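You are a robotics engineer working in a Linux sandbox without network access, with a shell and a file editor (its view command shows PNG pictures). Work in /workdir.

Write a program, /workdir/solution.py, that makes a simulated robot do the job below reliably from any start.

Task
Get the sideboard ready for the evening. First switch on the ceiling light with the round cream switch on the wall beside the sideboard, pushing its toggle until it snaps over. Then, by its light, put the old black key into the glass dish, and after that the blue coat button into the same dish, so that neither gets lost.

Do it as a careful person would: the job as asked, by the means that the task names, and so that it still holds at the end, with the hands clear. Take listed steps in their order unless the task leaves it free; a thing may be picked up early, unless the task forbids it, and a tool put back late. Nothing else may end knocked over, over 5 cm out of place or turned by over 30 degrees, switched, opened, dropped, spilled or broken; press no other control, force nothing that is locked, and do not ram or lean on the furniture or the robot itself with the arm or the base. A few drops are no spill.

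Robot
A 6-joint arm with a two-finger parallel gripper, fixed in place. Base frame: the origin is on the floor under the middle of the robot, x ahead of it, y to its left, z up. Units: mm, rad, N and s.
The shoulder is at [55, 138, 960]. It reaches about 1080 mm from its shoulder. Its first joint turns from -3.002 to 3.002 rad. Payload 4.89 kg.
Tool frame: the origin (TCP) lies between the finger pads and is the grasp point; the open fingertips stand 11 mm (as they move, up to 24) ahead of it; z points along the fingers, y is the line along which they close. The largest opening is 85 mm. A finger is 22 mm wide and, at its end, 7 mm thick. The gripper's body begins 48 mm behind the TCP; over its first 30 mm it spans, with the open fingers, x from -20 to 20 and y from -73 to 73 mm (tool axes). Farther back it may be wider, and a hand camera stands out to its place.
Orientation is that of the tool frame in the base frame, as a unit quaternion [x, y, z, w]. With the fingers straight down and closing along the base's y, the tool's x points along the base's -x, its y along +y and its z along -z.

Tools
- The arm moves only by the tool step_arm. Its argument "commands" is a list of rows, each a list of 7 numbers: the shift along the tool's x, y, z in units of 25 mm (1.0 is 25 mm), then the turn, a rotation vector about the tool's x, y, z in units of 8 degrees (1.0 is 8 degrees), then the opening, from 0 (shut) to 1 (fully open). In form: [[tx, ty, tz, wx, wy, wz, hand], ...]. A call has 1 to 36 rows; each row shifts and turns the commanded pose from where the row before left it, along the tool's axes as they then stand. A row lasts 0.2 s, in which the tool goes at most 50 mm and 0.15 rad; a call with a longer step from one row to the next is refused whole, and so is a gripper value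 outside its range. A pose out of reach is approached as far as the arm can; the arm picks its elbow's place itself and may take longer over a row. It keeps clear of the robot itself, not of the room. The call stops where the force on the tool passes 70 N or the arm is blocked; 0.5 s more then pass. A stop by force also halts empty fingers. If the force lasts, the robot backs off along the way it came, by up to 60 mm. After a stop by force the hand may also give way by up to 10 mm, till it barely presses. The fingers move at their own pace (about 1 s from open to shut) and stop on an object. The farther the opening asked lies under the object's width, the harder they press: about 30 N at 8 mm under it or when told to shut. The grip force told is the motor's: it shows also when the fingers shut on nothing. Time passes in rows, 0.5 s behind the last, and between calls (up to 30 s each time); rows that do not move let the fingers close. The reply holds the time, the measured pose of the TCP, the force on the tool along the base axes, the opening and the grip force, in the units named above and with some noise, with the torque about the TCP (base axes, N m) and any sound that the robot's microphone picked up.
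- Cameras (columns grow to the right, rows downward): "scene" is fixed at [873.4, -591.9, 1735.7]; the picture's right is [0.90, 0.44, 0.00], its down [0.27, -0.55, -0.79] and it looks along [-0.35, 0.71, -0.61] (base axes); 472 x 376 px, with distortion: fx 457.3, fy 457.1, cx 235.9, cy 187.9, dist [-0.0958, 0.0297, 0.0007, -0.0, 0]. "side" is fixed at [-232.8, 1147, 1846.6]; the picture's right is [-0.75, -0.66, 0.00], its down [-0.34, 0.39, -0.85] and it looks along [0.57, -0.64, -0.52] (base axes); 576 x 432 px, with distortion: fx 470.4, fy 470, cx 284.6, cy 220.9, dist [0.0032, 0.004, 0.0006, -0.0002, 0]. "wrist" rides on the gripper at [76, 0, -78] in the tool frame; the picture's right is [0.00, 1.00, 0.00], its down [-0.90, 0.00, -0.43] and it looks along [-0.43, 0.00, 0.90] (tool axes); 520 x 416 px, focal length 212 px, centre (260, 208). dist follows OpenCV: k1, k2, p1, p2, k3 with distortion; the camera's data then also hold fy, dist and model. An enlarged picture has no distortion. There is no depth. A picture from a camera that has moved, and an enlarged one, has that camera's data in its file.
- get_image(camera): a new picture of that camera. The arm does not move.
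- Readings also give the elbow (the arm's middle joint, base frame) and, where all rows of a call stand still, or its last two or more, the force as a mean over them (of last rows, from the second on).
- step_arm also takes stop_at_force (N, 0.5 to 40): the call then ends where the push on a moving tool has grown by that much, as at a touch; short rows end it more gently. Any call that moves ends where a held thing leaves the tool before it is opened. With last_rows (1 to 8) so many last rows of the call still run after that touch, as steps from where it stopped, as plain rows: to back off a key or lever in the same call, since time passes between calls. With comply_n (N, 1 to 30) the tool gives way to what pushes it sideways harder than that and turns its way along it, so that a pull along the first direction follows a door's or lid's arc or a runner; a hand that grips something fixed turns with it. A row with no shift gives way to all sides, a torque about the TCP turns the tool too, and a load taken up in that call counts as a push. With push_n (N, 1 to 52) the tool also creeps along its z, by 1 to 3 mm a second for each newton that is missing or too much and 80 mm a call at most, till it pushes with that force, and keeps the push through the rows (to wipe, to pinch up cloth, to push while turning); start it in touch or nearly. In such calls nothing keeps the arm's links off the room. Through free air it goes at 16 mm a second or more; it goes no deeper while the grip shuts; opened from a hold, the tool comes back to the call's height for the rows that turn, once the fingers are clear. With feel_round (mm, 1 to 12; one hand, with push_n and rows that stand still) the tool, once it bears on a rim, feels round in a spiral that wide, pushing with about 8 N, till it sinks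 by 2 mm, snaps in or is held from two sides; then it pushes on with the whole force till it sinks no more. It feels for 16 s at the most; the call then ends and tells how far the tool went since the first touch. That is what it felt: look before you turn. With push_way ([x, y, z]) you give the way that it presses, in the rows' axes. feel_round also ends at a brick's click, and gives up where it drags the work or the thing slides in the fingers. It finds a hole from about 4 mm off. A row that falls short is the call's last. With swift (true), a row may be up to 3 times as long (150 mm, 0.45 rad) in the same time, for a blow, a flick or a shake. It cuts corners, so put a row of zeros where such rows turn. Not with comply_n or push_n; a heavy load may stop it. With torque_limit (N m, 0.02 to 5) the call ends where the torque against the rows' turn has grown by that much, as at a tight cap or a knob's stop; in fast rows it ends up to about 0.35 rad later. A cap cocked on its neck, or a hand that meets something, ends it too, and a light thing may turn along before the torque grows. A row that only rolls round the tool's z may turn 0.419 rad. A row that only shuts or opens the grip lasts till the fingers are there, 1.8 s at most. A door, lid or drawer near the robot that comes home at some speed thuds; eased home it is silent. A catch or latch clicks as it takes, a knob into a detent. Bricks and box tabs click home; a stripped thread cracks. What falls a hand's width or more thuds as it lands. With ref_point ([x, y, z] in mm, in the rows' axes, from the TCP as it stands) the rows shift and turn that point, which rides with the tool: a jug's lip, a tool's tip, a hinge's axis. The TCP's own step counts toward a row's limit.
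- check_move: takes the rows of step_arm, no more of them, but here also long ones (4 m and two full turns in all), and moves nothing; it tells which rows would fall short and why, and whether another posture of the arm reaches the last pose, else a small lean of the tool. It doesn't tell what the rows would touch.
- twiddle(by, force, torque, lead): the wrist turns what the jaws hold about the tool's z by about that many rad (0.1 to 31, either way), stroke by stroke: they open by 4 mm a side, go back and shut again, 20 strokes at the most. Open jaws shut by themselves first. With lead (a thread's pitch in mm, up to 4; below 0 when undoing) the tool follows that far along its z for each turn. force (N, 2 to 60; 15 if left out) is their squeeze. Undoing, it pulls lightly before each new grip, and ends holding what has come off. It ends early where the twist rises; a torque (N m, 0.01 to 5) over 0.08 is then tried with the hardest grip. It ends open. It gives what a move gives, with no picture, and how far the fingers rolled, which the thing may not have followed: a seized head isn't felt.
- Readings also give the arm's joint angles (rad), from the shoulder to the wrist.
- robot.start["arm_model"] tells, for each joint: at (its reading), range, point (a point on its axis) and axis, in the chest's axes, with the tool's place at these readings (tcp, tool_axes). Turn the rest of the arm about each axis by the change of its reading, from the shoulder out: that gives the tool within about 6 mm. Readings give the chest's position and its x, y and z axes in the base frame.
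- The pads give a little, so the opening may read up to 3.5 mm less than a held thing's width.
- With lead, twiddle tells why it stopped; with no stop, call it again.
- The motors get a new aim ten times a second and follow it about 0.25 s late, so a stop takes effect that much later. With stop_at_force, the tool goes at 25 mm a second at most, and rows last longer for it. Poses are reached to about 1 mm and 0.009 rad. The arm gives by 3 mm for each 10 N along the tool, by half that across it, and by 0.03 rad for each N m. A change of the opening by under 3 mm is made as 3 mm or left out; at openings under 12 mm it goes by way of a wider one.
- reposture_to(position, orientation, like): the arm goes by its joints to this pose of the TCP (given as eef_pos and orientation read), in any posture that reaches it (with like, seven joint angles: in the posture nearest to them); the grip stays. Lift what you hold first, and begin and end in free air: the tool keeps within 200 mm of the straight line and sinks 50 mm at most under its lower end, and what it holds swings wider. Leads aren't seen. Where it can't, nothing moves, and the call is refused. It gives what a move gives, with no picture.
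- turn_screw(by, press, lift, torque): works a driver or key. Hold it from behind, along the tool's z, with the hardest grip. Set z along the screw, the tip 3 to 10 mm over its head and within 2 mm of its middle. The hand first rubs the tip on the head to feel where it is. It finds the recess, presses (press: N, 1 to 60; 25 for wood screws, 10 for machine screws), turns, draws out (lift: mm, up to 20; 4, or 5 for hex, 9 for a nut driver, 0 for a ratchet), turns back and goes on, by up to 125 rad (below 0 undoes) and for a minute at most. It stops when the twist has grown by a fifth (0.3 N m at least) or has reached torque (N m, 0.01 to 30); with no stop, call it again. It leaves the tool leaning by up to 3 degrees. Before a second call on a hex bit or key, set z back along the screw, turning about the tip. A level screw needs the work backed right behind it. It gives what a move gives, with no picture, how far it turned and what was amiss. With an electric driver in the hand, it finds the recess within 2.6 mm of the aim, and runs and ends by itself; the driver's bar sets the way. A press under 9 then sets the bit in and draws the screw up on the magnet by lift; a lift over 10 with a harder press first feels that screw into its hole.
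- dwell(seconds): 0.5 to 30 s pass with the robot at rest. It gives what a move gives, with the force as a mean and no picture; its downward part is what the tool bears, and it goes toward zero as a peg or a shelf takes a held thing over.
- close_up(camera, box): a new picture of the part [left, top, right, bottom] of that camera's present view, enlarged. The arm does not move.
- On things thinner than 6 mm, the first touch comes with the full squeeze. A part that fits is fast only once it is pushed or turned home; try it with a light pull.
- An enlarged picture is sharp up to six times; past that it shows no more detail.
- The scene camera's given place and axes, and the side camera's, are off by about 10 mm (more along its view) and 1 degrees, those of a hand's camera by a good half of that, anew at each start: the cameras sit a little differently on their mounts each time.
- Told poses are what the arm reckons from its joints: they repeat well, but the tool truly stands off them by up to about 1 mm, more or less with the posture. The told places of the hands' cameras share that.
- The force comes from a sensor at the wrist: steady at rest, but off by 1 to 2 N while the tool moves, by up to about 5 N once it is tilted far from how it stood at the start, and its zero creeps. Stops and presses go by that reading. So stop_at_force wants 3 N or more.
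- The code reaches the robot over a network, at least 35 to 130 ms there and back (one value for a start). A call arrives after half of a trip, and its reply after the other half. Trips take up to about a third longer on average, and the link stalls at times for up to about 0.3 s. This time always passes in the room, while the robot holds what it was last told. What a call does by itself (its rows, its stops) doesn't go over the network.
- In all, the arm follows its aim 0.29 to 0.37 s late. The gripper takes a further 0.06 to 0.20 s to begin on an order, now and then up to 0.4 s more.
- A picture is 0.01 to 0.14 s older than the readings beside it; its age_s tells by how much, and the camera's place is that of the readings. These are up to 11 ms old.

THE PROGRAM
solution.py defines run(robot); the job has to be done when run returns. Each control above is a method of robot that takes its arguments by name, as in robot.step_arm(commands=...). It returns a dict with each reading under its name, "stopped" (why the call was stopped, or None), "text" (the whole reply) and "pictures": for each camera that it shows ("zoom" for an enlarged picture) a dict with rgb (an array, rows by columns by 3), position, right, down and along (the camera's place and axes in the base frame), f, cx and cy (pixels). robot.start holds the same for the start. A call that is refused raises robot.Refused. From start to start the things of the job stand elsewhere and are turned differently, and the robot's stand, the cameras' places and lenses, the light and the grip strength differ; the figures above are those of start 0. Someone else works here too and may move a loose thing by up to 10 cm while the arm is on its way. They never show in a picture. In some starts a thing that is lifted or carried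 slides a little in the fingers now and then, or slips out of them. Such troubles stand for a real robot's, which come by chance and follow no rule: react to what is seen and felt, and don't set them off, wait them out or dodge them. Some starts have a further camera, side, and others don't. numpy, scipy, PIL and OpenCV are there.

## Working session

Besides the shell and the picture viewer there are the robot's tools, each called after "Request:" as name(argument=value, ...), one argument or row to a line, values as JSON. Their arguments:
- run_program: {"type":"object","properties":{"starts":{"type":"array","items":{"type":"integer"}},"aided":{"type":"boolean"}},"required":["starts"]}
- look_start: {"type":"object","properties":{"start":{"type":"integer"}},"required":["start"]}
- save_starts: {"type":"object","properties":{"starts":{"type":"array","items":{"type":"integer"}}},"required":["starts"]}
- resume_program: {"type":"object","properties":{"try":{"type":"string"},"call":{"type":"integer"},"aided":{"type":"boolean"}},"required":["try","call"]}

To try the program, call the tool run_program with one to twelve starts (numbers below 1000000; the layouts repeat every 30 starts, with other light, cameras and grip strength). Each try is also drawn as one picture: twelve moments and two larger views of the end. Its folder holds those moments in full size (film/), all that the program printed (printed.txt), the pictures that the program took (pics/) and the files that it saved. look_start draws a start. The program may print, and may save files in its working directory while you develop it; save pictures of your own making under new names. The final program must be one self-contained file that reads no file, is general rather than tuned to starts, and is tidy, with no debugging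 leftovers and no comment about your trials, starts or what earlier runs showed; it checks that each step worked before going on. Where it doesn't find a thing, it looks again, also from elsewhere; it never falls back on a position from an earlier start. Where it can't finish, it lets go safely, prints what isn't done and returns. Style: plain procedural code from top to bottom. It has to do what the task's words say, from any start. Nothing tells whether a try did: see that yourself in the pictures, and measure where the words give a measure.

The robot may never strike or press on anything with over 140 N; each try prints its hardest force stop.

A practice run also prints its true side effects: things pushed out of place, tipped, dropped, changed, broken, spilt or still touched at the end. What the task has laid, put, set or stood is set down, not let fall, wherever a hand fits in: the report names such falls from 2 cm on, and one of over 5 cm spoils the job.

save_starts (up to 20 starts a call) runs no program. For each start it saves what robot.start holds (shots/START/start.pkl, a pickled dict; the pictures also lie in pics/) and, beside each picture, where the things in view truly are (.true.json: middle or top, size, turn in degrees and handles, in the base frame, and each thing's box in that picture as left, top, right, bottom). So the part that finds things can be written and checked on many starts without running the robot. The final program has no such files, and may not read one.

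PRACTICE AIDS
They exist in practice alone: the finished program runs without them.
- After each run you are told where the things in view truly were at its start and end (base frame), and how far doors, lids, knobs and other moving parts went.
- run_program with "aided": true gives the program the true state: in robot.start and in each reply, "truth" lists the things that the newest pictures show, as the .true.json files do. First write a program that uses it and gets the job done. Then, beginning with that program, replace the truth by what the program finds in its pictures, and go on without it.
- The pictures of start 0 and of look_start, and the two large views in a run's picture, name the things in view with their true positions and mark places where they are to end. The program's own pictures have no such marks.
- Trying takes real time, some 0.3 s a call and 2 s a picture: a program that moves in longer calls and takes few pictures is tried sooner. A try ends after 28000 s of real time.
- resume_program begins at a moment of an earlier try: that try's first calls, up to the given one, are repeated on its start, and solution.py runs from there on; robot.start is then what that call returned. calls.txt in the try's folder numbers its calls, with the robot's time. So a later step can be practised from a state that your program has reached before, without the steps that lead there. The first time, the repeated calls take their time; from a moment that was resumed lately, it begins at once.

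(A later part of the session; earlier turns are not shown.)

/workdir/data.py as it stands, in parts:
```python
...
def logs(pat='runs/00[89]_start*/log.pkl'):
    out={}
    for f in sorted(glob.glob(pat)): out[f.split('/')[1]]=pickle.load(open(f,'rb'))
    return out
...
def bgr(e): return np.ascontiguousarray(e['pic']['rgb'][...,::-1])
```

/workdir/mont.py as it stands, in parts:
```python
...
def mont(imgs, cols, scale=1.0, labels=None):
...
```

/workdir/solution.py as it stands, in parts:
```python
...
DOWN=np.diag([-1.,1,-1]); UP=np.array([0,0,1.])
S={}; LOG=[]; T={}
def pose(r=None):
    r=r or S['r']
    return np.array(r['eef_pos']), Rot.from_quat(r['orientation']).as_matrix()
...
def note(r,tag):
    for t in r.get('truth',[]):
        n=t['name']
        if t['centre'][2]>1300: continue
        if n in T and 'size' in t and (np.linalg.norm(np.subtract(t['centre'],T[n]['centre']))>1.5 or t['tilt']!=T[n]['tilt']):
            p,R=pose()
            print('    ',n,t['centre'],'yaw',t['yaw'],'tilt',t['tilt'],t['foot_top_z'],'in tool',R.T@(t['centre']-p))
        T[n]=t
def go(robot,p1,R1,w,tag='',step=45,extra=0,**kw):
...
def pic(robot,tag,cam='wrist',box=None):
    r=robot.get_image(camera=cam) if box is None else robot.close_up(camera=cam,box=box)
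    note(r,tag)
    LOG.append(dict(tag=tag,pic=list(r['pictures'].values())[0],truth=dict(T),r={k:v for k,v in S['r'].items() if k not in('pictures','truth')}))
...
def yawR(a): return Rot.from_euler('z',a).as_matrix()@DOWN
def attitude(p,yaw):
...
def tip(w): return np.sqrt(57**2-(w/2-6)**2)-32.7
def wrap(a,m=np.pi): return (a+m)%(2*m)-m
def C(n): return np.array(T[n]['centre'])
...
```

```bash
cd /workdir && ls && cat aided_full.py && cat data.py mont.py
```

```text
aided_full.py
cal.pkl
cal2.pkl
data.py
explib.txt
mont.py
pics
reach.py
runs
shots
solution.py
start0
summ.py
summ2.py
t1.py
t1lib.py
t2.py
v
import numpy as np, pickle
from scipy.spatial.transform import Rotation as Rot
np.set_printoptions(precision=1,suppress=True,linewidth=200)
DOWN=np.diag([-1.,1,-1]); UP=np.array([0,0,1.])
S={}; LOG=[]; T={}
def pose(r=None):
    r=r or S['r']
    return np.array(r['eef_pos']), Rot.from_quat(r['orientation']).as_matrix()
def rows_to(p,R,p1,R1,hand,step=45,turn=0.14):
    rv=Rot.from_matrix(R.T@R1).as_rotvec()
    n=int(max(1,np.ceil(np.linalg.norm(p1-p)/step),np.ceil(np.linalg.norm(rv)/turn)))
    rows=[]
    for i in range(n):
        Ri=R@Rot.from_rotvec(rv*i/n).as_matrix()
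        rows.append([*(Ri.T@(p1-p)/n/25),*(np.degrees(rv)/n/8),hand])
    return [[float(v) for v in r] for r in rows]
def note(r,tag):
    for t in r.get('truth',[]):
        n=t['name']
        if t['centre'][2]>1300: continue
        if n in T and 'size' in t and (np.linalg.norm(np.subtract(t['centre'],T[n]['centre']))>1.5 or t['tilt']!=T[n]['tilt']):
            p,R=pose()
            print('    ',n,t['centre'],'yaw',t['yaw'],'tilt',t['tilt'],t['foot_top_z'],'in tool',R.T@(t['centre']-p))
        T[n]=t
def go(robot,p1,R1,w,tag='',step=45,extra=0,**kw):
    p,R=pose()
    rows=rows_to(p,R,np.array(p1,float),R1,w/85,step)+[[0]*6+[w/85]]*extra
    for i in range(0,len(rows),36):
        r=robot.step_arm(commands=rows[i:i+36],**kw); S['r']=r
        if r['stopped']: break
    p,R=pose(r)
    print(tag,r['time'],p,'err',p-p1,round(Rot.from_matrix(R.T@R1).magnitude(),3),(r['stopped'] or '')[11:45],'F',r['contact_force'],'w',r['grip_width'],r['grip_force'],r.get('heard',''))
    note(r,tag)
    return r
def pic(robot,tag,cam='wrist',box=None):
    r=robot.get_image(camera=cam) if box is None else robot.close_up(camera=cam,box=box)
    note(r,tag)
    LOG.append(dict(tag=tag,pic=list(r['pictures'].values())[0],truth=dict(T),r={k:v for k,v in S['r'].items() if k not in('pictures','truth')}))
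def stretch(p,z):
    w=p-242*z-np.array([60,0,960]); th=np.arctan2(w[1],w[0])-np.arcsin(134/np.hypot(*w[:2]))
    y=np.array([-np.sin(th),np.cos(th),0]); u=np.cross(z,y); u/=np.linalg.norm(u)
    return np.linalg.norm(w-134*y-100*u)
def yawR(a): return Rot.from_euler('z',a).as_matrix()@DOWN
def attitude(p,yaw):
    best=None
    for a in range(-30,31,2):
        for c in range(-30,31,2):
            R=yawR(yaw)@Rot.from_rotvec(np.radians([c,a,0])).as_matrix()
            cost=a*a+4*c*c
            if (best is None or cost<best[0]) and stretch(p,R[:,2])<807: best=(cost,R,a,c)
    if best[0]: print('lean',best[2:])
    return best[1]
def tip(w): return np.sqrt(57**2-(w/2-6)**2)-32.7
def wrap(a,m=np.pi): return (a+m)%(2*m)-m
def C(n): return np.array(T[n]['centre'])
def run(robot):
    import sys; sys.stdout=open('log.txt','w',buffering=1)
    try: job(robot)
    finally: pickle.dump(LOG,open('log.pkl','wb'))
def job(robot):
    S['r']=robot.start; note(robot.start,'')
    LOG.append(dict(tag='start',pic=robot.start['pictures']['wrist'],truth=dict(T),r={k:v for k,v in S['r'].items() if k not in('pictures','truth')}))
    piv=np.array(T['kitchen light switch']['pivot'])
    R0=Rot.from_euler('y',-65,degrees=True).as_matrix()@DOWN
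    R1=Rot.from_euler('y',-75,degrees=True).as_matrix()@DOWN
    z=R1[:,2]
    go(robot,[480,-100,1300],R0,85); pic(robot,'wall')
    pic(robot,'tips',box=[160,180,360,340])
    go(robot,piv+[-230,70,50],R0,85); pic(robot,'sw1')
    go(robot,piv+[-110,0,30],R0,85); pic(robot,'sw2'); pic(robot,'sw2z',box=[160,150,360,310])
    t=piv+[-14,0,42]
    go(robot,t-24*z-[40,0,0],R1,0,extra=3)
    go(robot,t-24*z,R1,0,stop_at_force=5)
    r=go(robot,t-24*z-[0,0,40],R1,0,'push',step=3,stop_at_force=5)
    go(robot,piv+[-110,0,30],R0,0); go(robot,piv+[-110,0,30],R0,85,extra=3); pic(robot,'sw3')
    go(robot,[480,-50,1250],R0,85)
    go(robot,[piv[0]-380,250,1170],DOWN,85); pic(robot,'over1')
    go(robot,[piv[0]-380,520,1170],DOWN,85); pic(robot,'over2')
    for name in ['old key','coat button']:
        if name=='coat button' and np.linalg.norm((C('old key')-C('glass dish'))[:2])>50: return
        for attempt in range(4):
            c=C(name); d=C('glass dish')
            if np.linalg.norm((c-d)[:2])<50: break
            q1=np.arctan2(c[1],c[0]-60)
            if name=='old key':
                yaw=q1+wrap(np.radians(T[name]['yaw'])-q1,np.pi/2); w=48
            else:
                v=d-c; yaw=q1+wrap(np.arctan2(v[1],v[0])-q1,np.pi/2); w=44
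            top=T[name]['foot_top_z'][0]
            h=np.array([c[0],c[1],top+125]); Rh=attitude(h,yaw)
            go(robot,h,Rh,85); pic(robot,name+' hover')
            c=C(name)
            R=attitude(np.array([c[0],c[1],top+70]),yaw)
            g=np.array([c[0],c[1],top+3])-(tip(w)-3)*R[:,2]
            go(robot,g+40*UP,R,w,extra=2); pic(robot,name+' near')
            if np.linalg.norm(C(name)-c)>4: go(robot,h,Rh,85); continue
            go(robot,g+10*UP,R,w)
            go(robot,g-8*UP,R,w,'touch',step=3,stop_at_force=4)
            p,_=pose()
            go(robot,p,R,0,'close',extra=1)
            r=go(robot,p+55*UP,R,0,'lift',step=15); pic(robot,name+' held')
            if r['grip_width']<3: continue
            d=C('glass dish')
            if name=='old key':
                yw=np.arctan2(-R[1,0],-R[0,0]); al=np.arcsin(R[2,0]); R2=yawR(yw-0.4)@Rot.from_euler('y',al).as_matrix()
                if abs(R2[2,0]-R[2,0])>0.01: R2=yawR(yw-0.4)@Rot.from_euler('y',-al).as_matrix()
            else:
                ky=np.radians(T['old key']['yaw']); y2=yaw+wrap(ky+np.pi/2-yaw,np.pi/2); R2=yawR(y2); d=np.array([*C('old key')[:2],0])+R2[:,0]*32*np.sign(R2[:,0]@(d-C('old key'))+1e-6); 
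            e=np.array([d[0],d[1],850+58])-(tip(w)-3)*R2[:,2]
            r=go(robot,e,R2,0,'carry',step=25); pic(robot,name+' over dish')
            if r['stopped'] or r['grip_width']<3:
                go(robot,pose()[0]+60*UP,pose()[1],85); pic(robot,'lost'); continue
            r=go(robot,e-58*UP,R2,0,'lower',step=4,stop_at_force=3); pic(robot,name+' down')
            p,_=pose()
            go(robot,p,R2,r['grip_width']+10,'open',extra=3)
            go(robot,p+90*UP,R2,r['grip_width']+10,'up')
            go(robot,p+100*UP,R2,85,'up',extra=2); pic(robot,name+' placed')
import pickle, glob, numpy as np, cv2
from scipy.spatial.transform import Rotation as Rot
from mont import mont
np.set_printoptions(precision=2,suppress=True,linewidth=200)
def logs(pat='runs/00[89]_start*/log.pkl'):
    out={}
    for f in sorted(glob.glob(pat)): out[f.split('/')[1]]=pickle.load(open(f,'rb'))
    return out
def get(L,tag): return [e for e in L if e['tag']==tag]
def bgr(e): return np.ascontiguousarray(e['pic']['rgb'][...,::-1])
import sys, cv2, numpy as np
def mont(imgs, cols, scale=1.0, labels=None):
    h=max(i.shape[0] for i in imgs); w=max(i.shape[1] for i in imgs)
    rows=(len(imgs)+cols-1)//cols
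    M=np.zeros((rows*h,cols*w,3),np.uint8)
    for k,i in enumerate(imgs):
        if i.ndim==2: i=cv2.cvtColor(i,cv2.COLOR_GRAY2BGR)
        i=i.copy()
        if labels: cv2.putText(i,str(labels[k]),(4,16),0,0.55,(0,255,255),2)
        M[(k//cols)*h:(k//cols)*h+i.shape[0],(k%cols)*w:(k%cols)*w+i.shape[1]]=i
    return cv2.resize(M,None,fx=scale,fy=scale,interpolation=cv2.INTER_AREA if scale<1 else cv2.INTER_CUBIC)
if __name__=='__main__':
    out=sys.argv[1]; cols=int(sys.argv[2]); sc=float(sys.argv[3]); fs=sys.argv[4:]
    cv2.imwrite(out,mont([cv2.imread(f) for f in fs],cols,sc,[f.replace('/pics','').replace('.png','')[-28:] for f in fs]))
```

```bash
cd /workdir && cat t1lib.py && cat explib.txt | head -5 && cat shots/0/pics/000_wrist.true.json 2>/dev/null | head -c 3000; ls shots/0 shots/0/pics; nproc; python3 -c "import cv2,scipy,numpy;print(cv2.__version__,scipy.__version__,numpy.__version__)"
```

```text
from data import *
from scipy.optimize import least_squares
D=logs()
M={}
for k,L in D.items():
    for e in L[1:]:
        R=Rot.from_quat(e['r']['orientation']).as_matrix(); p=np.array(e['r']['eef_pos'])
        M.setdefault(e['tag'],[]).append(R.T@(e['pic']['position']-p))
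for t in []and['wall','sw2','sw2z','over1','old key hover','old key near','old key held','coat button near']: print(t,np.mean(M[t],0),np.std(M[t],0))
def axes(p): 
    A=np.array([p['right'],p['down'],p['along']]).T
    return Rot.from_matrix(A).as_matrix()
def cam(p,c): A=axes(p); return p['position']+A@c[:3], A@Rot.from_rotvec(c[3:6]).as_matrix()
def rays(p,c,uv):
    o,A=cam(p,c); f=p['f']*(1+(c[6] if len(c)>6 else 0)); q=(uv-[p['cx'],p['cy']])/f; q=q*(1+(c[7] if len(c)>7 else 0)*(q*q).sum(1))[:,None]; d=np.c_[q,np.ones(len(uv))]@A.T
    return o,d/np.linalg.norm(d,axis=1)[:,None]
def proj(p,c,X):
    o,A=cam(p,c); q=(X-o)@A; f=p['f']*(1+(c[6] if len(c)>6 else 0)); return q[:,:2]/q[:,2:]*f+[p['cx'],p['cy']]
def tips(e):
    g=cv2.GaussianBlur(e['pic']['rgb'].astype(np.float32).mean(2),(0,0),0.5)
    K=4; g=cv2.resize(g,None,fx=K,fy=K,interpolation=cv2.INTER_LINEAR)
    wall=np.median(g[180*K:210*K,150*K:370*K]); 
    out=[]
    for s in (-1,1):
        sub=g[200*K:300*K,(120*K):(235*K)] if s<0 else g[200*K:300*K,285*K:400*K][:,::-1]
        wall=np.median(sub[:20*K,-60*K:]); dark=np.percentile(sub,10)
        m=(sub<(wall+dark)/2).astype(np.uint8)
        n,lab,st,_=cv2.connectedComponentsWithStats(m); i=1+np.argmax(st[1:,4]); x,y,w,h,_=st[i]
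        u=(120*K+x+w)/K if s<0 else (400*K-x-w)/K
        out.append((u,200+y/K))
    return np.array(out)
sift=cv2.SIFT_create(contrastThreshold=0.01)
def feats(e):
    g=cv2.cvtColor(e['pic']['rgb'],cv2.COLOR_RGB2GRAY); m=np.zeros_like(g); m[:225]=255
    k,d=sift.detectAndCompute(g,m); return np.array([q.pt for q in k])+0.25,d
def epi(a,b,c,ua,ub):
    oa,da=rays(a,c,ua); ob,db=rays(b,c,ub); t=(ob-oa)/np.linalg.norm(ob-oa)
    na=np.cross(t,da); nb=np.cross(t,db)
    return (na*db).sum(1)/np.sqrt((na**2).sum(1)+(nb**2).sum(1))*212
def tri(a,b,c,ua,ub):
    oa,da=rays(a,c,ua); ob,db=rays(b,c,ub); n=np.cross(da,db)
    s=(np.cross(ob-oa,db)*n).sum(1)/(n*n).sum(1); return oa+s[:,None]*da
import numpy as np, pickle
from scipy.spatial.transform import Rotation as Rot
np.set_printoptions(precision=1,suppress=True,linewidth=200)
DOWN=np.diag([-1.,1,-1]); UP=np.array([0,0,1.])
S={}; LOG=[]; T={}
{"time_s": 0.0, "things": [{"name": "kitchen light switch", "centre": [884.0, -200.0, 1257.0], "handles": [[881.0, -200.0, 1259.0]], "moves": "turns", "axis": [0.0, -1.0, 0.0], "pivot": [901.0, -200.0, 1250.0], "now": 0.0, "shut_open": [0.0, 48.0], "box": [99, 409, 109, 415]}, {"name": "old key", "centre": [521.0, 690.0, 854.0], "size": [107.0, 32.0, 9.0], "yaw": -97.0, "tilt": 0, "foot_top_z": [850.0, 859.0], "box": [414, 188, 448, 198]}, {"name": "glass dish", "centre": [642.0, 303.0, 870.0], "size": [132.0, 129.0, 41.0], "yaw": -77.0, "tilt": 0, "foot_top_z": [850.0, 891.0], "box": [289, 210, 329, 246]}, {"name": "coat button", "centre": [580.0, 145.0, 852.0], "size": [28.0, 28.0, 5.0], "yaw": 131.0, "tilt": 0, "foot_top_z": [850.0, 855.0], "box": [256, 204, 265, 211]}]}shots/0:
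pics
start.pkl

shots/0/pics:
000_scene.json
000_scene.png
000_scene.true.json
000_side.json
000_side.png
000_side.true.json
000_wrist.json
000_wrist.png
000_wrist.true.json
2
4.12.0 1.16.1 2.3.5
```

```bash
cd /workdir && python3 - <<'E'
from data import *
D=logs()
for k in ['009_start1','009_start7']:
    L=D[k]
    print([e['tag'] for e in L])
    cv2.imwrite(f'v/all_{k}.png',mont([bgr(e) for e in L][:16],4,0.85,[e['tag'] for e in L][:16]))
E
```

```text
['start', 'wall', 'tips', 'sw1', 'sw2', 'sw2z', 'sw3', 'over1', 'over2', 'old key hover', 'old key near', 'old key held', 'old key over dish', 'old key down', 'old key placed', 'coat button hover', 'coat button near', 'coat button held', 'coat button over dish', 'coat button down', 'coat button placed']
['start', 'wall', 'tips', 'sw1', 'sw2', 'sw2z', 'sw3', 'over1', 'over2', 'old key hover', 'old key near', 'old key hover', 'old key near', 'old key held', 'old key over dish', 'lost', 'old key hover', 'old key near', 'old key held', 'old key over dish', 'lost', 'old key hover', 'old key near', 'old key held', 'old key over dish', 'old key down', 'old key placed', 'coat button hover', 'coat button near', 'coat button held', 'coat button over dish', 'coat button down', 'coat button placed']
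```

View /workdir/v/all_009_start1.png

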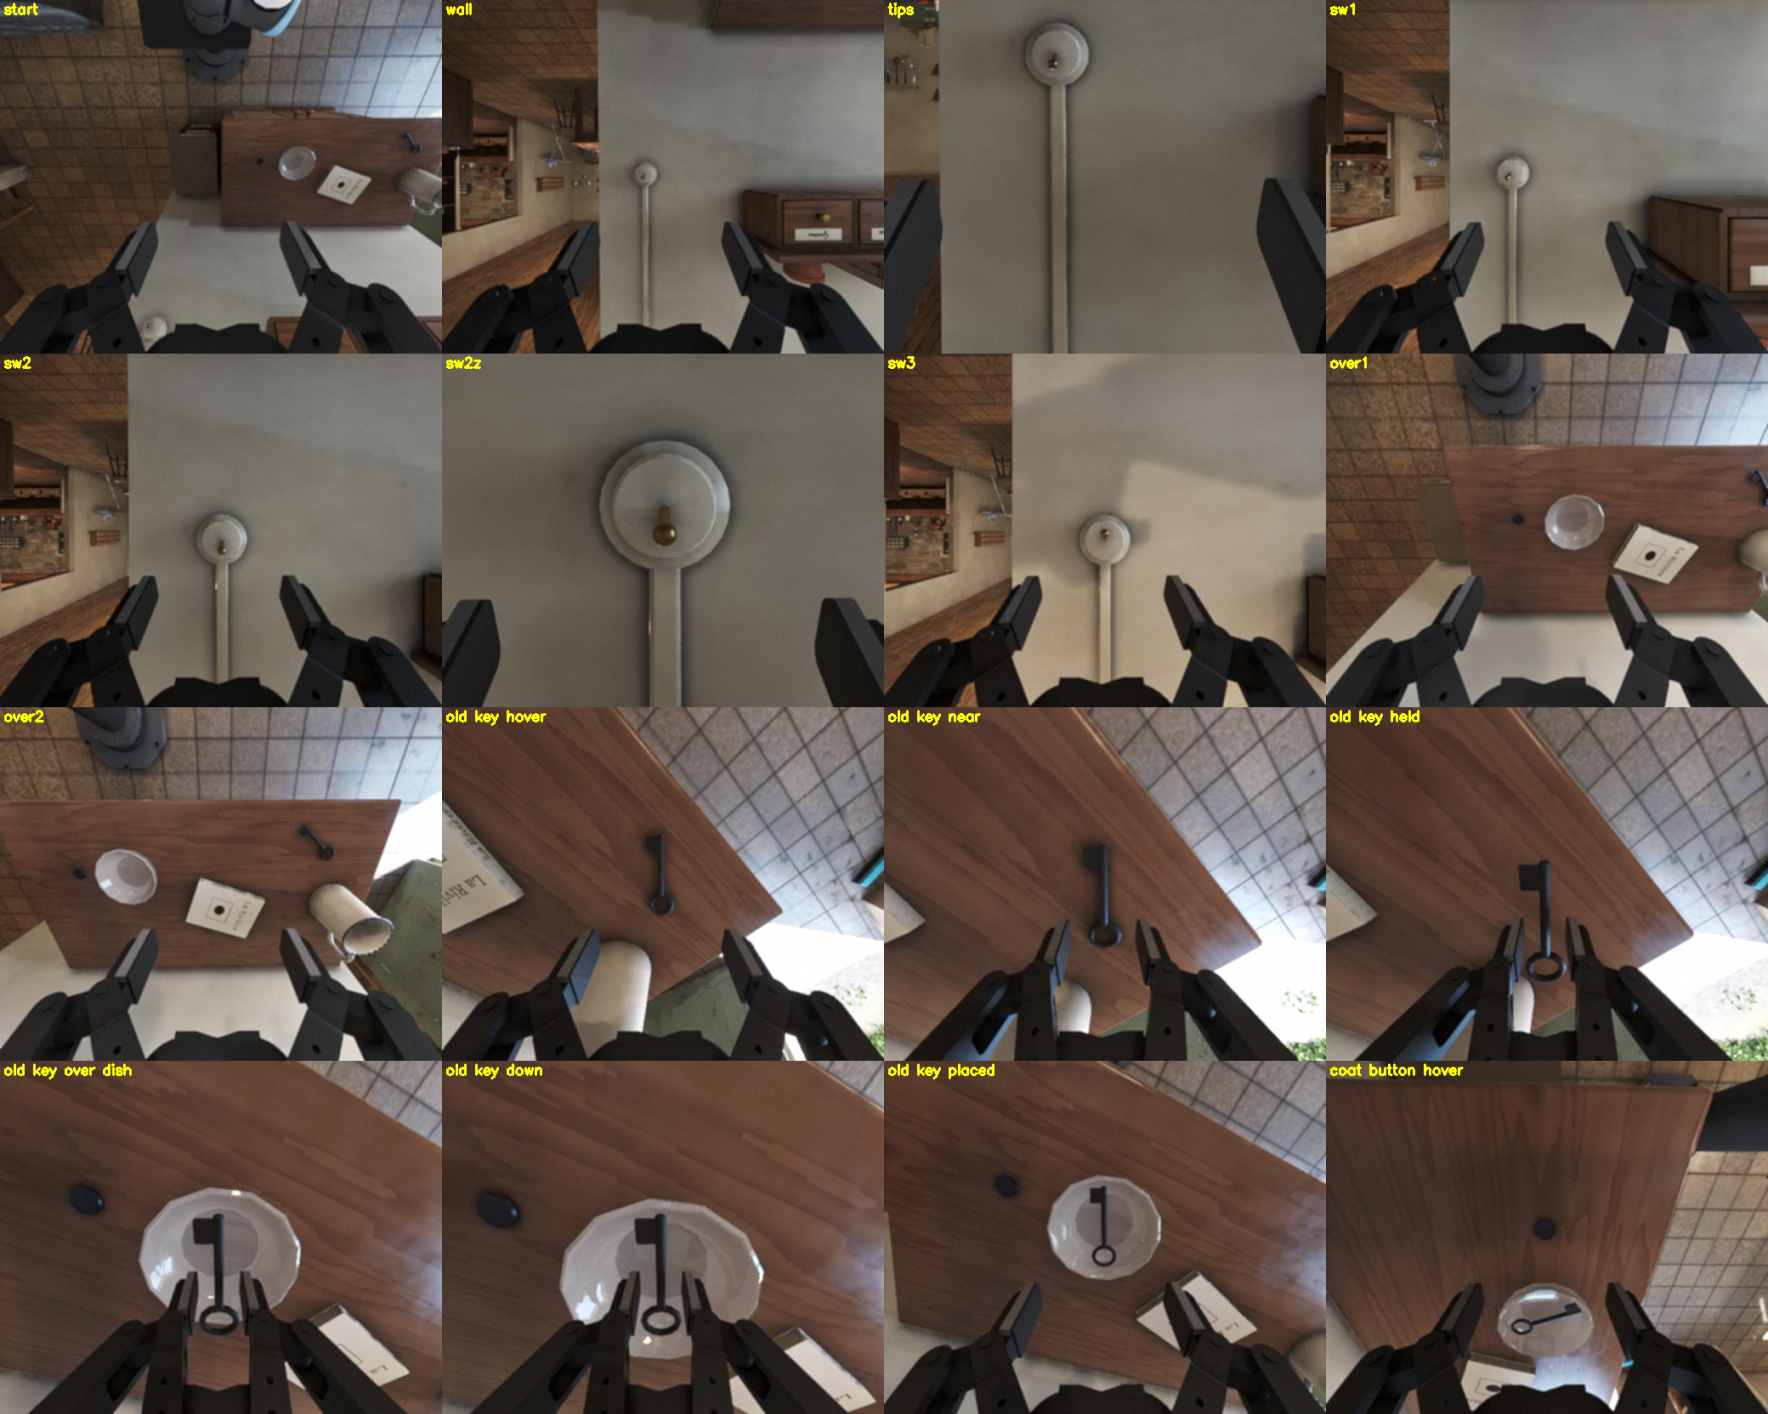

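View /workdir/start0/pics/000_scene.png

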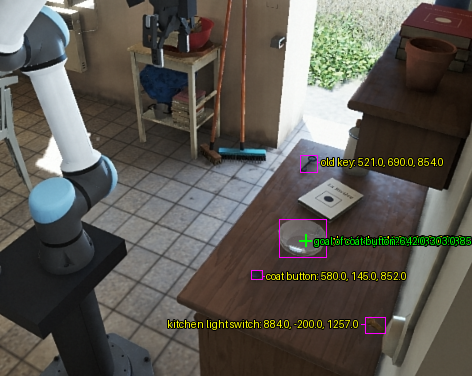

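```bash
cd /workdir && cp explib.txt solution.py && python3 - <<'E'
s=open('solution.py').read()
s=s.replace("def pic(robot,tag,cam='wrist',box=None):\n","def pic(robot,tag,cam='wrist',box=None):\n    if box is None: S['r']=robot.dwell(seconds=0.5)\n")
s+='''
def zoom(robot,tag,X,half=44):
    p=LOG[-1]['pic']; A=np.array([p['right'],p['down'],p['along']]); q=A@(X-p['position']); u,v=q[:2]/q[2]*p['f']+[p['cx'],p['cy']]
    pic(robot,tag,box=[int(u-half),int(v-half*.8),int(u+half),int(v+half*.8)])
def job(robot):
    S['r']=robot.start; note(robot.start,'')
    LOG.append(dict(tag='start',pic=robot.start['pictures']['wrist'],truth=dict(T),r={k:v for k,v in S['r'].items() if k not in('pictures','truth')}))
    piv=np.array(T['kitchen light switch']['pivot']); ball=piv+[-25.6,0,11.4]
    R0=Rot.from_euler('y',-65,degrees=True).as_matrix()@DOWN
    R1=Rot.from_euler('y',-75,degrees=True).as_matrix()@DOWN
    z=R1[:,2]
    go(robot,[480,-100,1300],R0,85); pic(robot,'w0'); zoom(robot,'w0z',ball)
    go(robot,[480,-250,1350],R0,85); pic(robot,'w1'); zoom(robot,'w1z',ball)
    go(robot,ball+[-110,50,20],R0,85); pic(robot,'w2'); zoom(robot,'w2z',ball)
    go(robot,ball+[-110,-50,20],R0,85); pic(robot,'w3'); zoom(robot,'w3z',ball)
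    go(robot,ball+[-70,0,10],R0,85); pic(robot,'w4'); zoom(robot,'w4z',ball); pic(robot,'tips',box=[160,200,360,360])
    t=piv+[-14,0,42]
    go(robot,t-24*z-[40,0,0],R1,0,extra=3)
    go(robot,t-24*z,R1,0,stop_at_force=5)
    r=go(robot,t-24*z-[0,0,40],R1,0,'push',step=3,stop_at_force=5)
    go(robot,ball+[-70,0,10],R0,0); go(robot,ball+[-70,0,10],R0,85,extra=3); pic(robot,'w5'); zoom(robot,'w5z',ball)
    go(robot,[480,-50,1250],R0,85)
    for i,(dx,dy,yaw) in enumerate([(-380,300,0),(-400,560,0.3),(-430,800,0.6)]):
        p=np.array([piv[0]+dx,piv[1]+dy,1130]); go(robot,p,attitude(p,yaw),85); pic(robot,'s%d'%i)
    for name in ['old key','coat button']:
        if name=='coat button' and np.linalg.norm((C('old key')-C('glass dish'))[:2])>50: return
        for attempt in range(4):
            c=C(name); d=C('glass dish')
            q1=np.arctan2(c[1],c[0]-60)
            top=850
            for s,tg in ((-1,' A'),(1,' B')):
                h=np.array([c[0],c[1],top+110])+yawR(q1)@[20,45*s,0]; Rh=attitude(h,q1)
                go(robot,h,Rh,85,extra=2); pic(robot,name+tg)
            c=C(name)
            if np.linalg.norm((c-d)[:2])<50: break
            if name=='old key':
                yaw=q1+wrap(np.radians(T[name]['yaw'])-q1,np.pi/2); w=48
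            else:
                v=d-c; yaw=q1+wrap(np.arctan2(v[1],v[0])-q1,np.pi/2); w=44
            top=T[name]['foot_top_z'][0]
            R=attitude(np.array([c[0],c[1],top+70]),yaw)
            g=np.array([c[0],c[1],top+3])-(tip(w)-3)*R[:,2]
            go(robot,g+90*UP,R,w)
            go(robot,g+40*UP,R,w,extra=2); pic(robot,name+' near')
            if np.linalg.norm(C(name)-c)>4: go(robot,g+90*UP,R,85); continue
            go(robot,g+10*UP,R,w)
            go(robot,g-8*UP,R,w,'touch',step=3,stop_at_force=4)
            p,_=pose()
            go(robot,p,R,0,'close',extra=1)
            r=go(robot,p+55*UP,R,0,'lift',step=15)
            if r['grip_width']<3 or r['stopped']:
                go(robot,pose()[0]+40*UP,pose()[1],85); pic(robot,'lost'); continue
            d=C('glass dish')
            if name=='old key':
                yw=np.arctan2(-R[1,0],-R[0,0]); al=np.arcsin(R[2,0]); R2=yawR(yw-0.4)@Rot.from_euler('y',al).as_matrix()
                if abs(R2[2,0]-R[2,0])>0.01: R2=yawR(yw-0.4)@Rot.from_euler('y',-al).as_matrix()
            else:
                ky=np.radians(T['old key']['yaw']); y2=yaw+wrap(ky+np.pi/2-yaw,np.pi/2); R2=yawR(y2); d=np.array([*C('old key')[:2],0])+R2[:,0]*32*np.sign(R2[:,0]@(d-C('old key'))+1e-6); 
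            e=np.array([d[0],d[1],850+58])-(tip(w)-3)*R2[:,2]
            r=go(robot,e,R2,0,'carry',step=25)
            if r['stopped'] or r['grip_width']<3:
                go(robot,pose()[0]+40*UP,pose()[1],85); pic(robot,'lost'); continue
            pic(robot,name+' over dish')
            r=go(robot,e-58*UP,R2,0,'lower',step=4,stop_at_force=3)
            p,_=pose()
            go(robot,p,R2,r['grip_width']+10,'open',extra=3)
            go(robot,p+90*UP,R2,r['grip_width']+10,'up'); pic(robot,name+' placed')
'''
open('solution.py','w').write(s)
E
cp solution.py aided2.py
```

```text
(no output)
```

Request:
run_program(
  starts=[2,6,9,10,12,13,15,17,19,20],
  aided=true,
)

```text
start 2: the program ran to its end; ended at 111 s after 95 calls; force stops 0; side effects: none; picture: runs/011_start2/film.png
truly, at the start (base frame, mm): kitchen light switch middle [834.0, -150.0, 1257.0], turned to 0.0 degrees (shut 0.0, open 48.0); old key middle [505.0, 714.0, 854.0], turned 170.0 degrees; glass dish middle [593.0, 322.0, 870.0], turned -5.0 degrees; coat button middle [599.0, 180.0, 852.0], turned 114.0 degrees
truly, at the end (base frame, mm): kitchen light switch middle [834.0, -150.0, 1243.0], turned to 48.0 degrees (shut 0.0, open 48.0); old key middle [593.0, 320.0, 877.0], turned 147.0 degrees; glass dish middle [593.0, 321.0, 870.0], turned -5.0 degrees; coat button middle [580.0, 297.0, 857.0], turned 76.0 degrees; book middle [578.0, 530.0, 858.0], turned -20.0 degrees; right sideboard drawer middle [579.0, 282.0, 721.0], slid to 0.0 (shut 0.0, open 274.0); left sideboard drawer middle [578.0, 658.0, 721.0], slid to 0.0 (shut 0.0, open 274.0); Bouchons drawer middle [770.0, 355.0, 1341.0], slid to 0.0 (shut 0.0, open 107.0)
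truly, parts that move: kitchen light switch turns from 0 (shut) to 48 (open) degrees: 0 at the start, 0 to 48 on the way, 48 at the end; Graines drawer slides from 0 (shut) to 107 (open) mm: 0 at the start, 0 to 0 on the way, 0 at the end; Bouchons drawer slides from 0 (shut) to 107 (open) mm: 0 at the start, 0 to 0 on the way, 0 at the end; right sideboard drawer slides from 0 (shut) to 274 (open) mm: 0 at the start, 0 to 0 on the way, 0 at the end; Timbres drawer slides from 0 (shut) to 107 (open) mm: 0 at the start, 0 to 0 on the way, 0 at the end; Boutons drawer slides from 0 (shut) to 107 (open) mm: 0 at the start, 0 to 0 on the way, 0 at the end; left sideboard drawer slides from 0 (shut) to 274 (open) mm: 0 at the start, 0 to 0 on the way, 0 at the end
[-0.2  0.2 19.6]
lower 65.7 [593.9 321.8 896.7] err [ 0.9 -0.2 28.3] 0.005 stopped in row 10: the force on the tool changed by as much as was asked; the commanded po F [0.6, 0.9, 1.8] w 32.0 28.5 
     old key [594.0, 322.0, 877.0] yaw 147.0 tilt 0 [872.0, 882.0] in tool [ 0.1  0.2 19.7]
open 67.3 [593.9 321.8 896.7] err [0. 0. 0.] 0.005  F [0.6, 0.6, 1.2] w 41.9 0.2 
up 68.6 [594.2 322.1 986.2] err [ 0.3  0.3 -0.5] 0.011  F [0.5, 0.5, 0.3] w 41.9 0.0 
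 72.8 [600.2 272.7 960.1] err [ 0.1 -0.4  0.1] 0.002  F [-0.2, 0.8, 0.9] w 85.1 0.1 
 75.8 [554.2 349.8 960. ] err [ 0.6 -0.4  0. ] 0.002  F [0.3, 0.2, 0.4] w 85.1 0.2 
 79.2 [594.9 131.7 959.7] err [ 0.6  0.7 -0.3] 0.008  F [0.0, 0.4, 0.3] w 85.1 0.0 
 82.0 [565.7 215.8 960.1] err [-0.1 -0.5  0.1] 0.005  F [0.2, -0.3, 1.0] w 85.1 0.0 
 86.0 [598.8 180.3 962.2] err [-0.2  0.3  0.2] 0.007  F [-0.1, 0.3, 0.9] w 44.5 0.1 
 87.6 [599.6 180.1 912.3] err [0.6 0.1 0.3] 0.005  F [0.6, 0.3, 0.4] w 44.5 0.0 
 89.9 [598.8 179.8 881.9] err [-0.2 -0.2 -0.1] 0.005  F [0.6, 0.0, 0.2] w 44.5 0.0 
touch 91.6 [598.9 179.8 872.2] err [-0.1 -0.2  8.2] 0.003 stopped in row 6: the force on the tool changed by as much as was asked; the commanded pos F [-0.1, -0.3, 1.4] w 44.5 0.2 
close 93.5 [599.4 180.2 874.1] err [0.5 0.4 1.9] 0.005  F [0.7, 0.1, 5.6] w 27.2 28.7 
lift 95.1 [598.9 179.6 925.9] err [ 0.  -0.2 -1.3] 0.003  F [-0.2, -0.1, -0.2] w 27.2 28.6 
     coat button [599.0, 180.0, 904.0] yaw 114.0 tilt 0 [901.0, 907.0] in tool [-0.3 -0.1 21.9]
carry 96.9 [576.  295.1 926.8] err [-0.6 -0.1 -0.2] 0.009  F [0.1, 0.0, 0.3] w 27.2 29.4 
     coat button [576.0, 295.0, 905.0] yaw 79.0 tilt 0 [902.0, 908.0] in tool [ 0.1 -0.2 21.8]
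lower 101.2 [576.3 295.  887.4] err [-0.3 -0.2 18.4] 0.003 stopped in row 13: the force on the tool changed by as much as was asked; the commanded po F [1.4, 0.9, 1.0] w 27.2 28.8 
     coat button [576.0, 295.0, 865.0] yaw 79.0 tilt 1 [863.0, 868.0] in tool [ 0.1  0.3 22.4]
open 102.8 [576.2 295.1 887.9] err [-0.1  0.1  0.5] 0.003  F [-0.3, 2.3, 2.1] w 37.6 0.1 
     old key [593.0, 320.0, 877.0] yaw 147.0 tilt 1 [872.0, 882.0] in tool [-30.   -0.4  10.9]
     coat button [580.0, 297.0, 857.0] yaw 76.0 tilt 0 [855.0, 860.0] in tool [-3.7 -2.1 30.9]
up 104.0 [575.8 294.7 976.8] err [-0.5 -0.3 -0.6] 0.003  F [-0.6, 0.2, -0.2] w 37.6 0.1 
 107.2 [584.9 247.9 959.9] err [-0.1 -0.1 -0.1] 0.009  F [-0.7, 0.5, 0.1] w 85.1 0.0 
 110.0 [540.8 326.3 960. ] err [0.5 0.1 0. ] 0.006  F [0.2, -0.3, 0.5] w 85.1 0.1

start 6: the program ran to its end; ended at 111 s after 95 calls; force stops 0; side effects: none; picture: runs/011_start6/film.png
truly, at the start (base frame, mm): kitchen light switch middle [834.0, -150.0, 1257.0], turned to 0.0 degrees (shut 0.0, open 48.0); old key middle [475.0, 755.0, 854.0], turned -91.0 degrees; glass dish middle [545.0, 329.0, 870.0], turned 8.0 degrees; coat button middle [564.0, 177.0, 852.0], turned 48.0 degrees
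truly, at the end (base frame, mm): kitchen light switch middle [834.0, -150.0, 1243.0], turned to 48.0 degrees (shut 0.0, open 48.0); old key middle [545.0, 328.0, 877.0], turned -113.0 degrees; glass dish middle [546.0, 328.0, 870.0], turned 8.0 degrees; coat button middle [571.0, 320.0, 857.0], turned 108.0 degrees; right sideboard drawer middle [579.0, 282.0, 721.0], slid to 0.0 (shut 0.0, open 274.0); book middle [605.0, 567.0, 858.0], turned -20.0 degrees; left sideboard drawer middle [578.0, 658.0, 721.0], slid to 0.0 (shut 0.0, open 274.0)
truly, parts that move: kitchen light switch turns from 0 (shut) to 48 (open) degrees: 0 at the start, 0 to 48 on the way, 48 at the end; Graines drawer slides from 0 (shut) to 107 (open) mm: 0 at the start, 0 to 0 on the way, 0 at the end; Bouchons drawer slides from 0 (shut) to 107 (open) mm: 0 at the start, 0 to 0 on the way, 0 at the end; right sideboard drawer slides from 0 (shut) to 274 (open) mm: 0 at the start, 0 to 0 on the way, 0 at the end; Timbres drawer slides from 0 (shut) to 107 (open) mm: 0 at the start, 0 to 0 on the way, 0 at the end; Boutons drawer slides from 0 (shut) to 107 (open) mm: 0 at the start, 0 to 0 on the way, 0 at the end; left sideboard drawer slides from 0 (shut) to 274 (open) mm: 0 at the start, 0 to 0 on the way, 0 at the end
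d key [544.0, 329.0, 877.0] yaw -114.0 tilt 0 [872.0, 882.0] in tool [ 0.1  0.5 19.8]
open 66.5 [544.5 328.8 896.8] err [ 0.  -0.1  0. ] 0.002  F [0.3, -0.2, 0.6] w 42.1 0.0 
up 67.9 [544.2 328.9 986.5] err [-0.3  0.  -0.3] 0.002  F [-0.2, 0.9, -0.4] w 42.1 0.0 
 71.0 [552.8 280.9 960. ] err [0.  0.4 0. ] 0.006  F [0.2, 0.2, 0.3] w 85.3 0.0 
 73.8 [502.3 354.6 959.7] err [ 0.1 -0.4 -0.3] 0.006  F [0.0, -0.1, 0.0] w 85.3 0.0 
 77.3 [558.9 128.  960.1] err [-1.1  0.1  0.1] 0.004  F [0.2, 0.5, -0.3] w 85.3 0.0 
 80.1 [530.4 212.6 960.1] err [ 0.2 -0.2  0.1] 0.004  F [-0.1, -0.2, 0.4] w 85.3 0.1 
 84.0 [564.2 177.2 961.9] err [ 0.2  0.2 -0.1] 0.004  F [-0.6, 0.6, -0.3] w 44.0 0.1 
 85.6 [563.6 177.1 912.5] err [-0.4  0.1  0.5] 0.006  F [0.5, 0.2, 0.5] w 44.0 0.1 
 87.7 [564.5 177.1 882.4] err [0.5 0.1 0.4] 0.009  F [-0.3, 0.5, 0.2] w 44.0 0.1 
touch 89.5 [564.1 177.2 872.9] err [0.1 0.2 8.9] 0.007 stopped in row 6: the force on the tool changed by as much as was asked; the commanded pos F [0.6, 0.2, 1.1] w 44.0 0.1 
close 90.6 [564.1 177.1 874.7] err [ 0.  -0.1  1.8] 0.005  F [-0.7, 0.8, 5.5] w 28.1 21.5 
lift 92.2 [563.5 176.9 925.9] err [-0.6 -0.3 -2. ] 0.004  F [0.2, 0.3, -0.3] w 28.1 21.2 
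     coat button [563.0, 177.0, 904.0] yaw 48.0 tilt 0 [901.0, 907.0] in tool [-0.1  0.5 21.9]
carry 94.5 [573.2 316.7 926.3] err [-0.   0.7 -0.7] 0.009  F [-0.5, 0.1, 0.0] w 28.1 21.1 
     coat button [573.0, 317.0, 904.0] yaw 107.0 tilt 1 [901.0, 907.0] in tool [-0.2 -0.2 22.3]
lower 98.8 [572.5 316.1 887.1] err [-0.7  0.1 18.1] 0.008 stopped in row 13: the force on the tool changed by as much as was asked; the commanded po F [-0.6, 0.4, 1.2] w 28.1 20.8 
     old key [544.0, 329.0, 877.0] yaw -114.0 tilt 1 [872.0, 881.0] in tool [-31.3  -0.1  10.1]
     coat button [573.0, 316.0, 865.0] yaw 106.0 tilt 0 [862.0, 867.0] in tool [ 0.5 -0.3 22.1]
open 100.4 [573.4 316.7 887.4] err [0.9 0.6 0.3] 0.008  F [-0.3, 1.7, 1.3] w 38.1 0.1 
     old key [545.0, 328.0, 877.0] yaw -113.0 tilt 0 [872.0, 881.0] in tool [-30.6   1.1  10.3]
     glass dish [546.0, 328.0, 870.0] yaw 8.0 tilt 0 [850.0, 891.0] in tool [-29.7   0.7  17.3]
     coat button [571.0, 320.0, 857.0] yaw 108.0 tilt 0 [855.0, 860.0] in tool [-3.6 -1.9 30.4]
up 101.5 [572.2 316.  977.4] err [-0.3 -0.1  0.3] 0.006  F [-0.2, 0.4, -0.3] w 38.3 0.1 
 107.1 [578.9 270.6 959.9] err [ 1.  -0.6 -0.1] 0.007  F [0.1, 0.5, 0.3] w 85.3 0.0 
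 110.0 [529.8 348.2 959.7] err [-0.4  0.7 -0.3] 0.006  F [0.5, -0.5, -0.1] w 85.3 0.0

start 9: the program ran to its end; ended at 128 s after 113 calls; force stops 0; side effects: none; picture: runs/011_start9/film.png
truly, at the start (base frame, mm): kitchen light switch middle [784.0, -150.0, 1257.0], turned to 0.0 degrees (shut 0.0, open 48.0); old key middle [459.0, 702.0, 854.0], turned -91.0 degrees; glass dish middle [566.0, 318.0, 870.0], turned 170.0 degrees; coat button middle [582.0, 187.0, 852.0], turned -98.0 degrees; Graines drawer middle [720.0, 205.0, 1341.0], slid to 0.0 (shut 0.0, open 107.0); clay pot middle [740.0, 230.0, 1457.0], turned -90.0 degrees; Bouchons drawer middle [720.0, 355.0, 1341.0], slid to 0.0 (shut 0.0, open 107.0)
truly, at the end (base frame, mm): kitchen light switch middle [784.0, -150.0, 1243.0], turned to 48.0 degrees (shut 0.0, open 48.0); old key middle [565.0, 318.0, 877.0], turned -171.0 degrees; glass dish middle [565.0, 318.0, 870.0], turned 170.0 degrees; coat button middle [562.0, 343.0, 857.0], turned -97.0 degrees; book middle [523.0, 530.0, 858.0], turned -20.0 degrees; right sideboard drawer middle [529.0, 282.0, 721.0], slid to 0.0 (shut 0.0, open 274.0); left sideboard drawer middle [529.0, 658.0, 721.0], slid to 0.0 (shut 0.0, open 274.0); Bouchons drawer middle [720.0, 355.0, 1341.0], slid to 0.0 (shut 0.0, open 107.0); enamel jug middle [600.0, 800.0, 920.0], turned 180.0 degrees
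truly, parts that move: kitchen light switch turns from 0 (shut) to 48 (open) degrees: 0 at the start, 0 to 48 on the way, 48 at the end; Graines drawer slides from 0 (shut) to 107 (open) mm: 0 at the start, 0 to 0 on the way, 0 at the end; Bouchons drawer slides from 0 (shut) to 107 (open) mm: 0 at the start, 0 to 0 on the way, 0 at the end; right sideboard drawer slides from 0 (shut) to 274 (open) mm: 0 at the start, 0 to 0 on the way, 0 at the end; Timbres drawer slides from 0 (shut) to 107 (open) mm: 0 at the start, 0 to 0 on the way, 0 at the end; Boutons drawer slides from 0 (shut) to 107 (open) mm: 0 at the start, 0 to 0 on the way, 0 at the end; left sideboard drawer slides from 0 (shut) to 274 (open) mm: 0 at the start, 0 to 0 on the way, 0 at the end
893.4] err [ 0.7 -0.1 25. ] 0.007 stopped in row 11: the force on the tool changed by as much as was asked; the commanded po F [-0.2, -0.7, 0.3] w 32.6 37.7 
     old key [567.0, 318.0, 884.0] yaw -169.0 tilt 11 [869.0, 899.0] in tool [-0.3  0.   9.4]
open 85.0 [566.5 317.8 894. ] err [-0.2 -0.1  0.6] 0.005  F [0.1, -1.6, 0.5] w 42.9 0.0 
     old key [566.0, 317.0, 877.0] yaw -171.0 tilt 2 [872.0, 882.0] in tool [ 0.6 -0.7 17. ]
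up 86.1 [566.4 317.8 983.5] err [-0.3 -0.1  0.1] 0.008  F [-0.4, -0.9, -0.1] w 42.9 0.1 
 89.0 [573.3 268.2 959.8] err [ 0.4 -0.  -0.2] 0.003  F [-0.9, -0.3, -0.1] w 84.7 0.1 
 92.0 [524.5 344.5 960.4] err [-0.7 -0.   0.4] 0.003  F [-0.3, -1.1, 0.8] w 84.7 0.1 
 95.3 [579.2 137.7 960.9] err [ 0.9 -0.2  0.9] 0.008  F [-0.3, -0.6, 0.3] w 84.7 0.0 
 98.5 [547.7 222.8 960.6] err [-0.3  0.2  0.6] 0.005  F [0.0, -0.6, 0.6] w 84.7 0.1 
 102.6 [582.5 187.1 962.1] err [0.5 0.1 0.1] 0.005  F [-0.7, -0.3, 0.5] w 43.7 0.1 
 104.1 [581.4 187.2 911.9] err [-0.6  0.2 -0.1] 0.004  F [-0.2, -1.3, -0.1] w 43.7 0.0 
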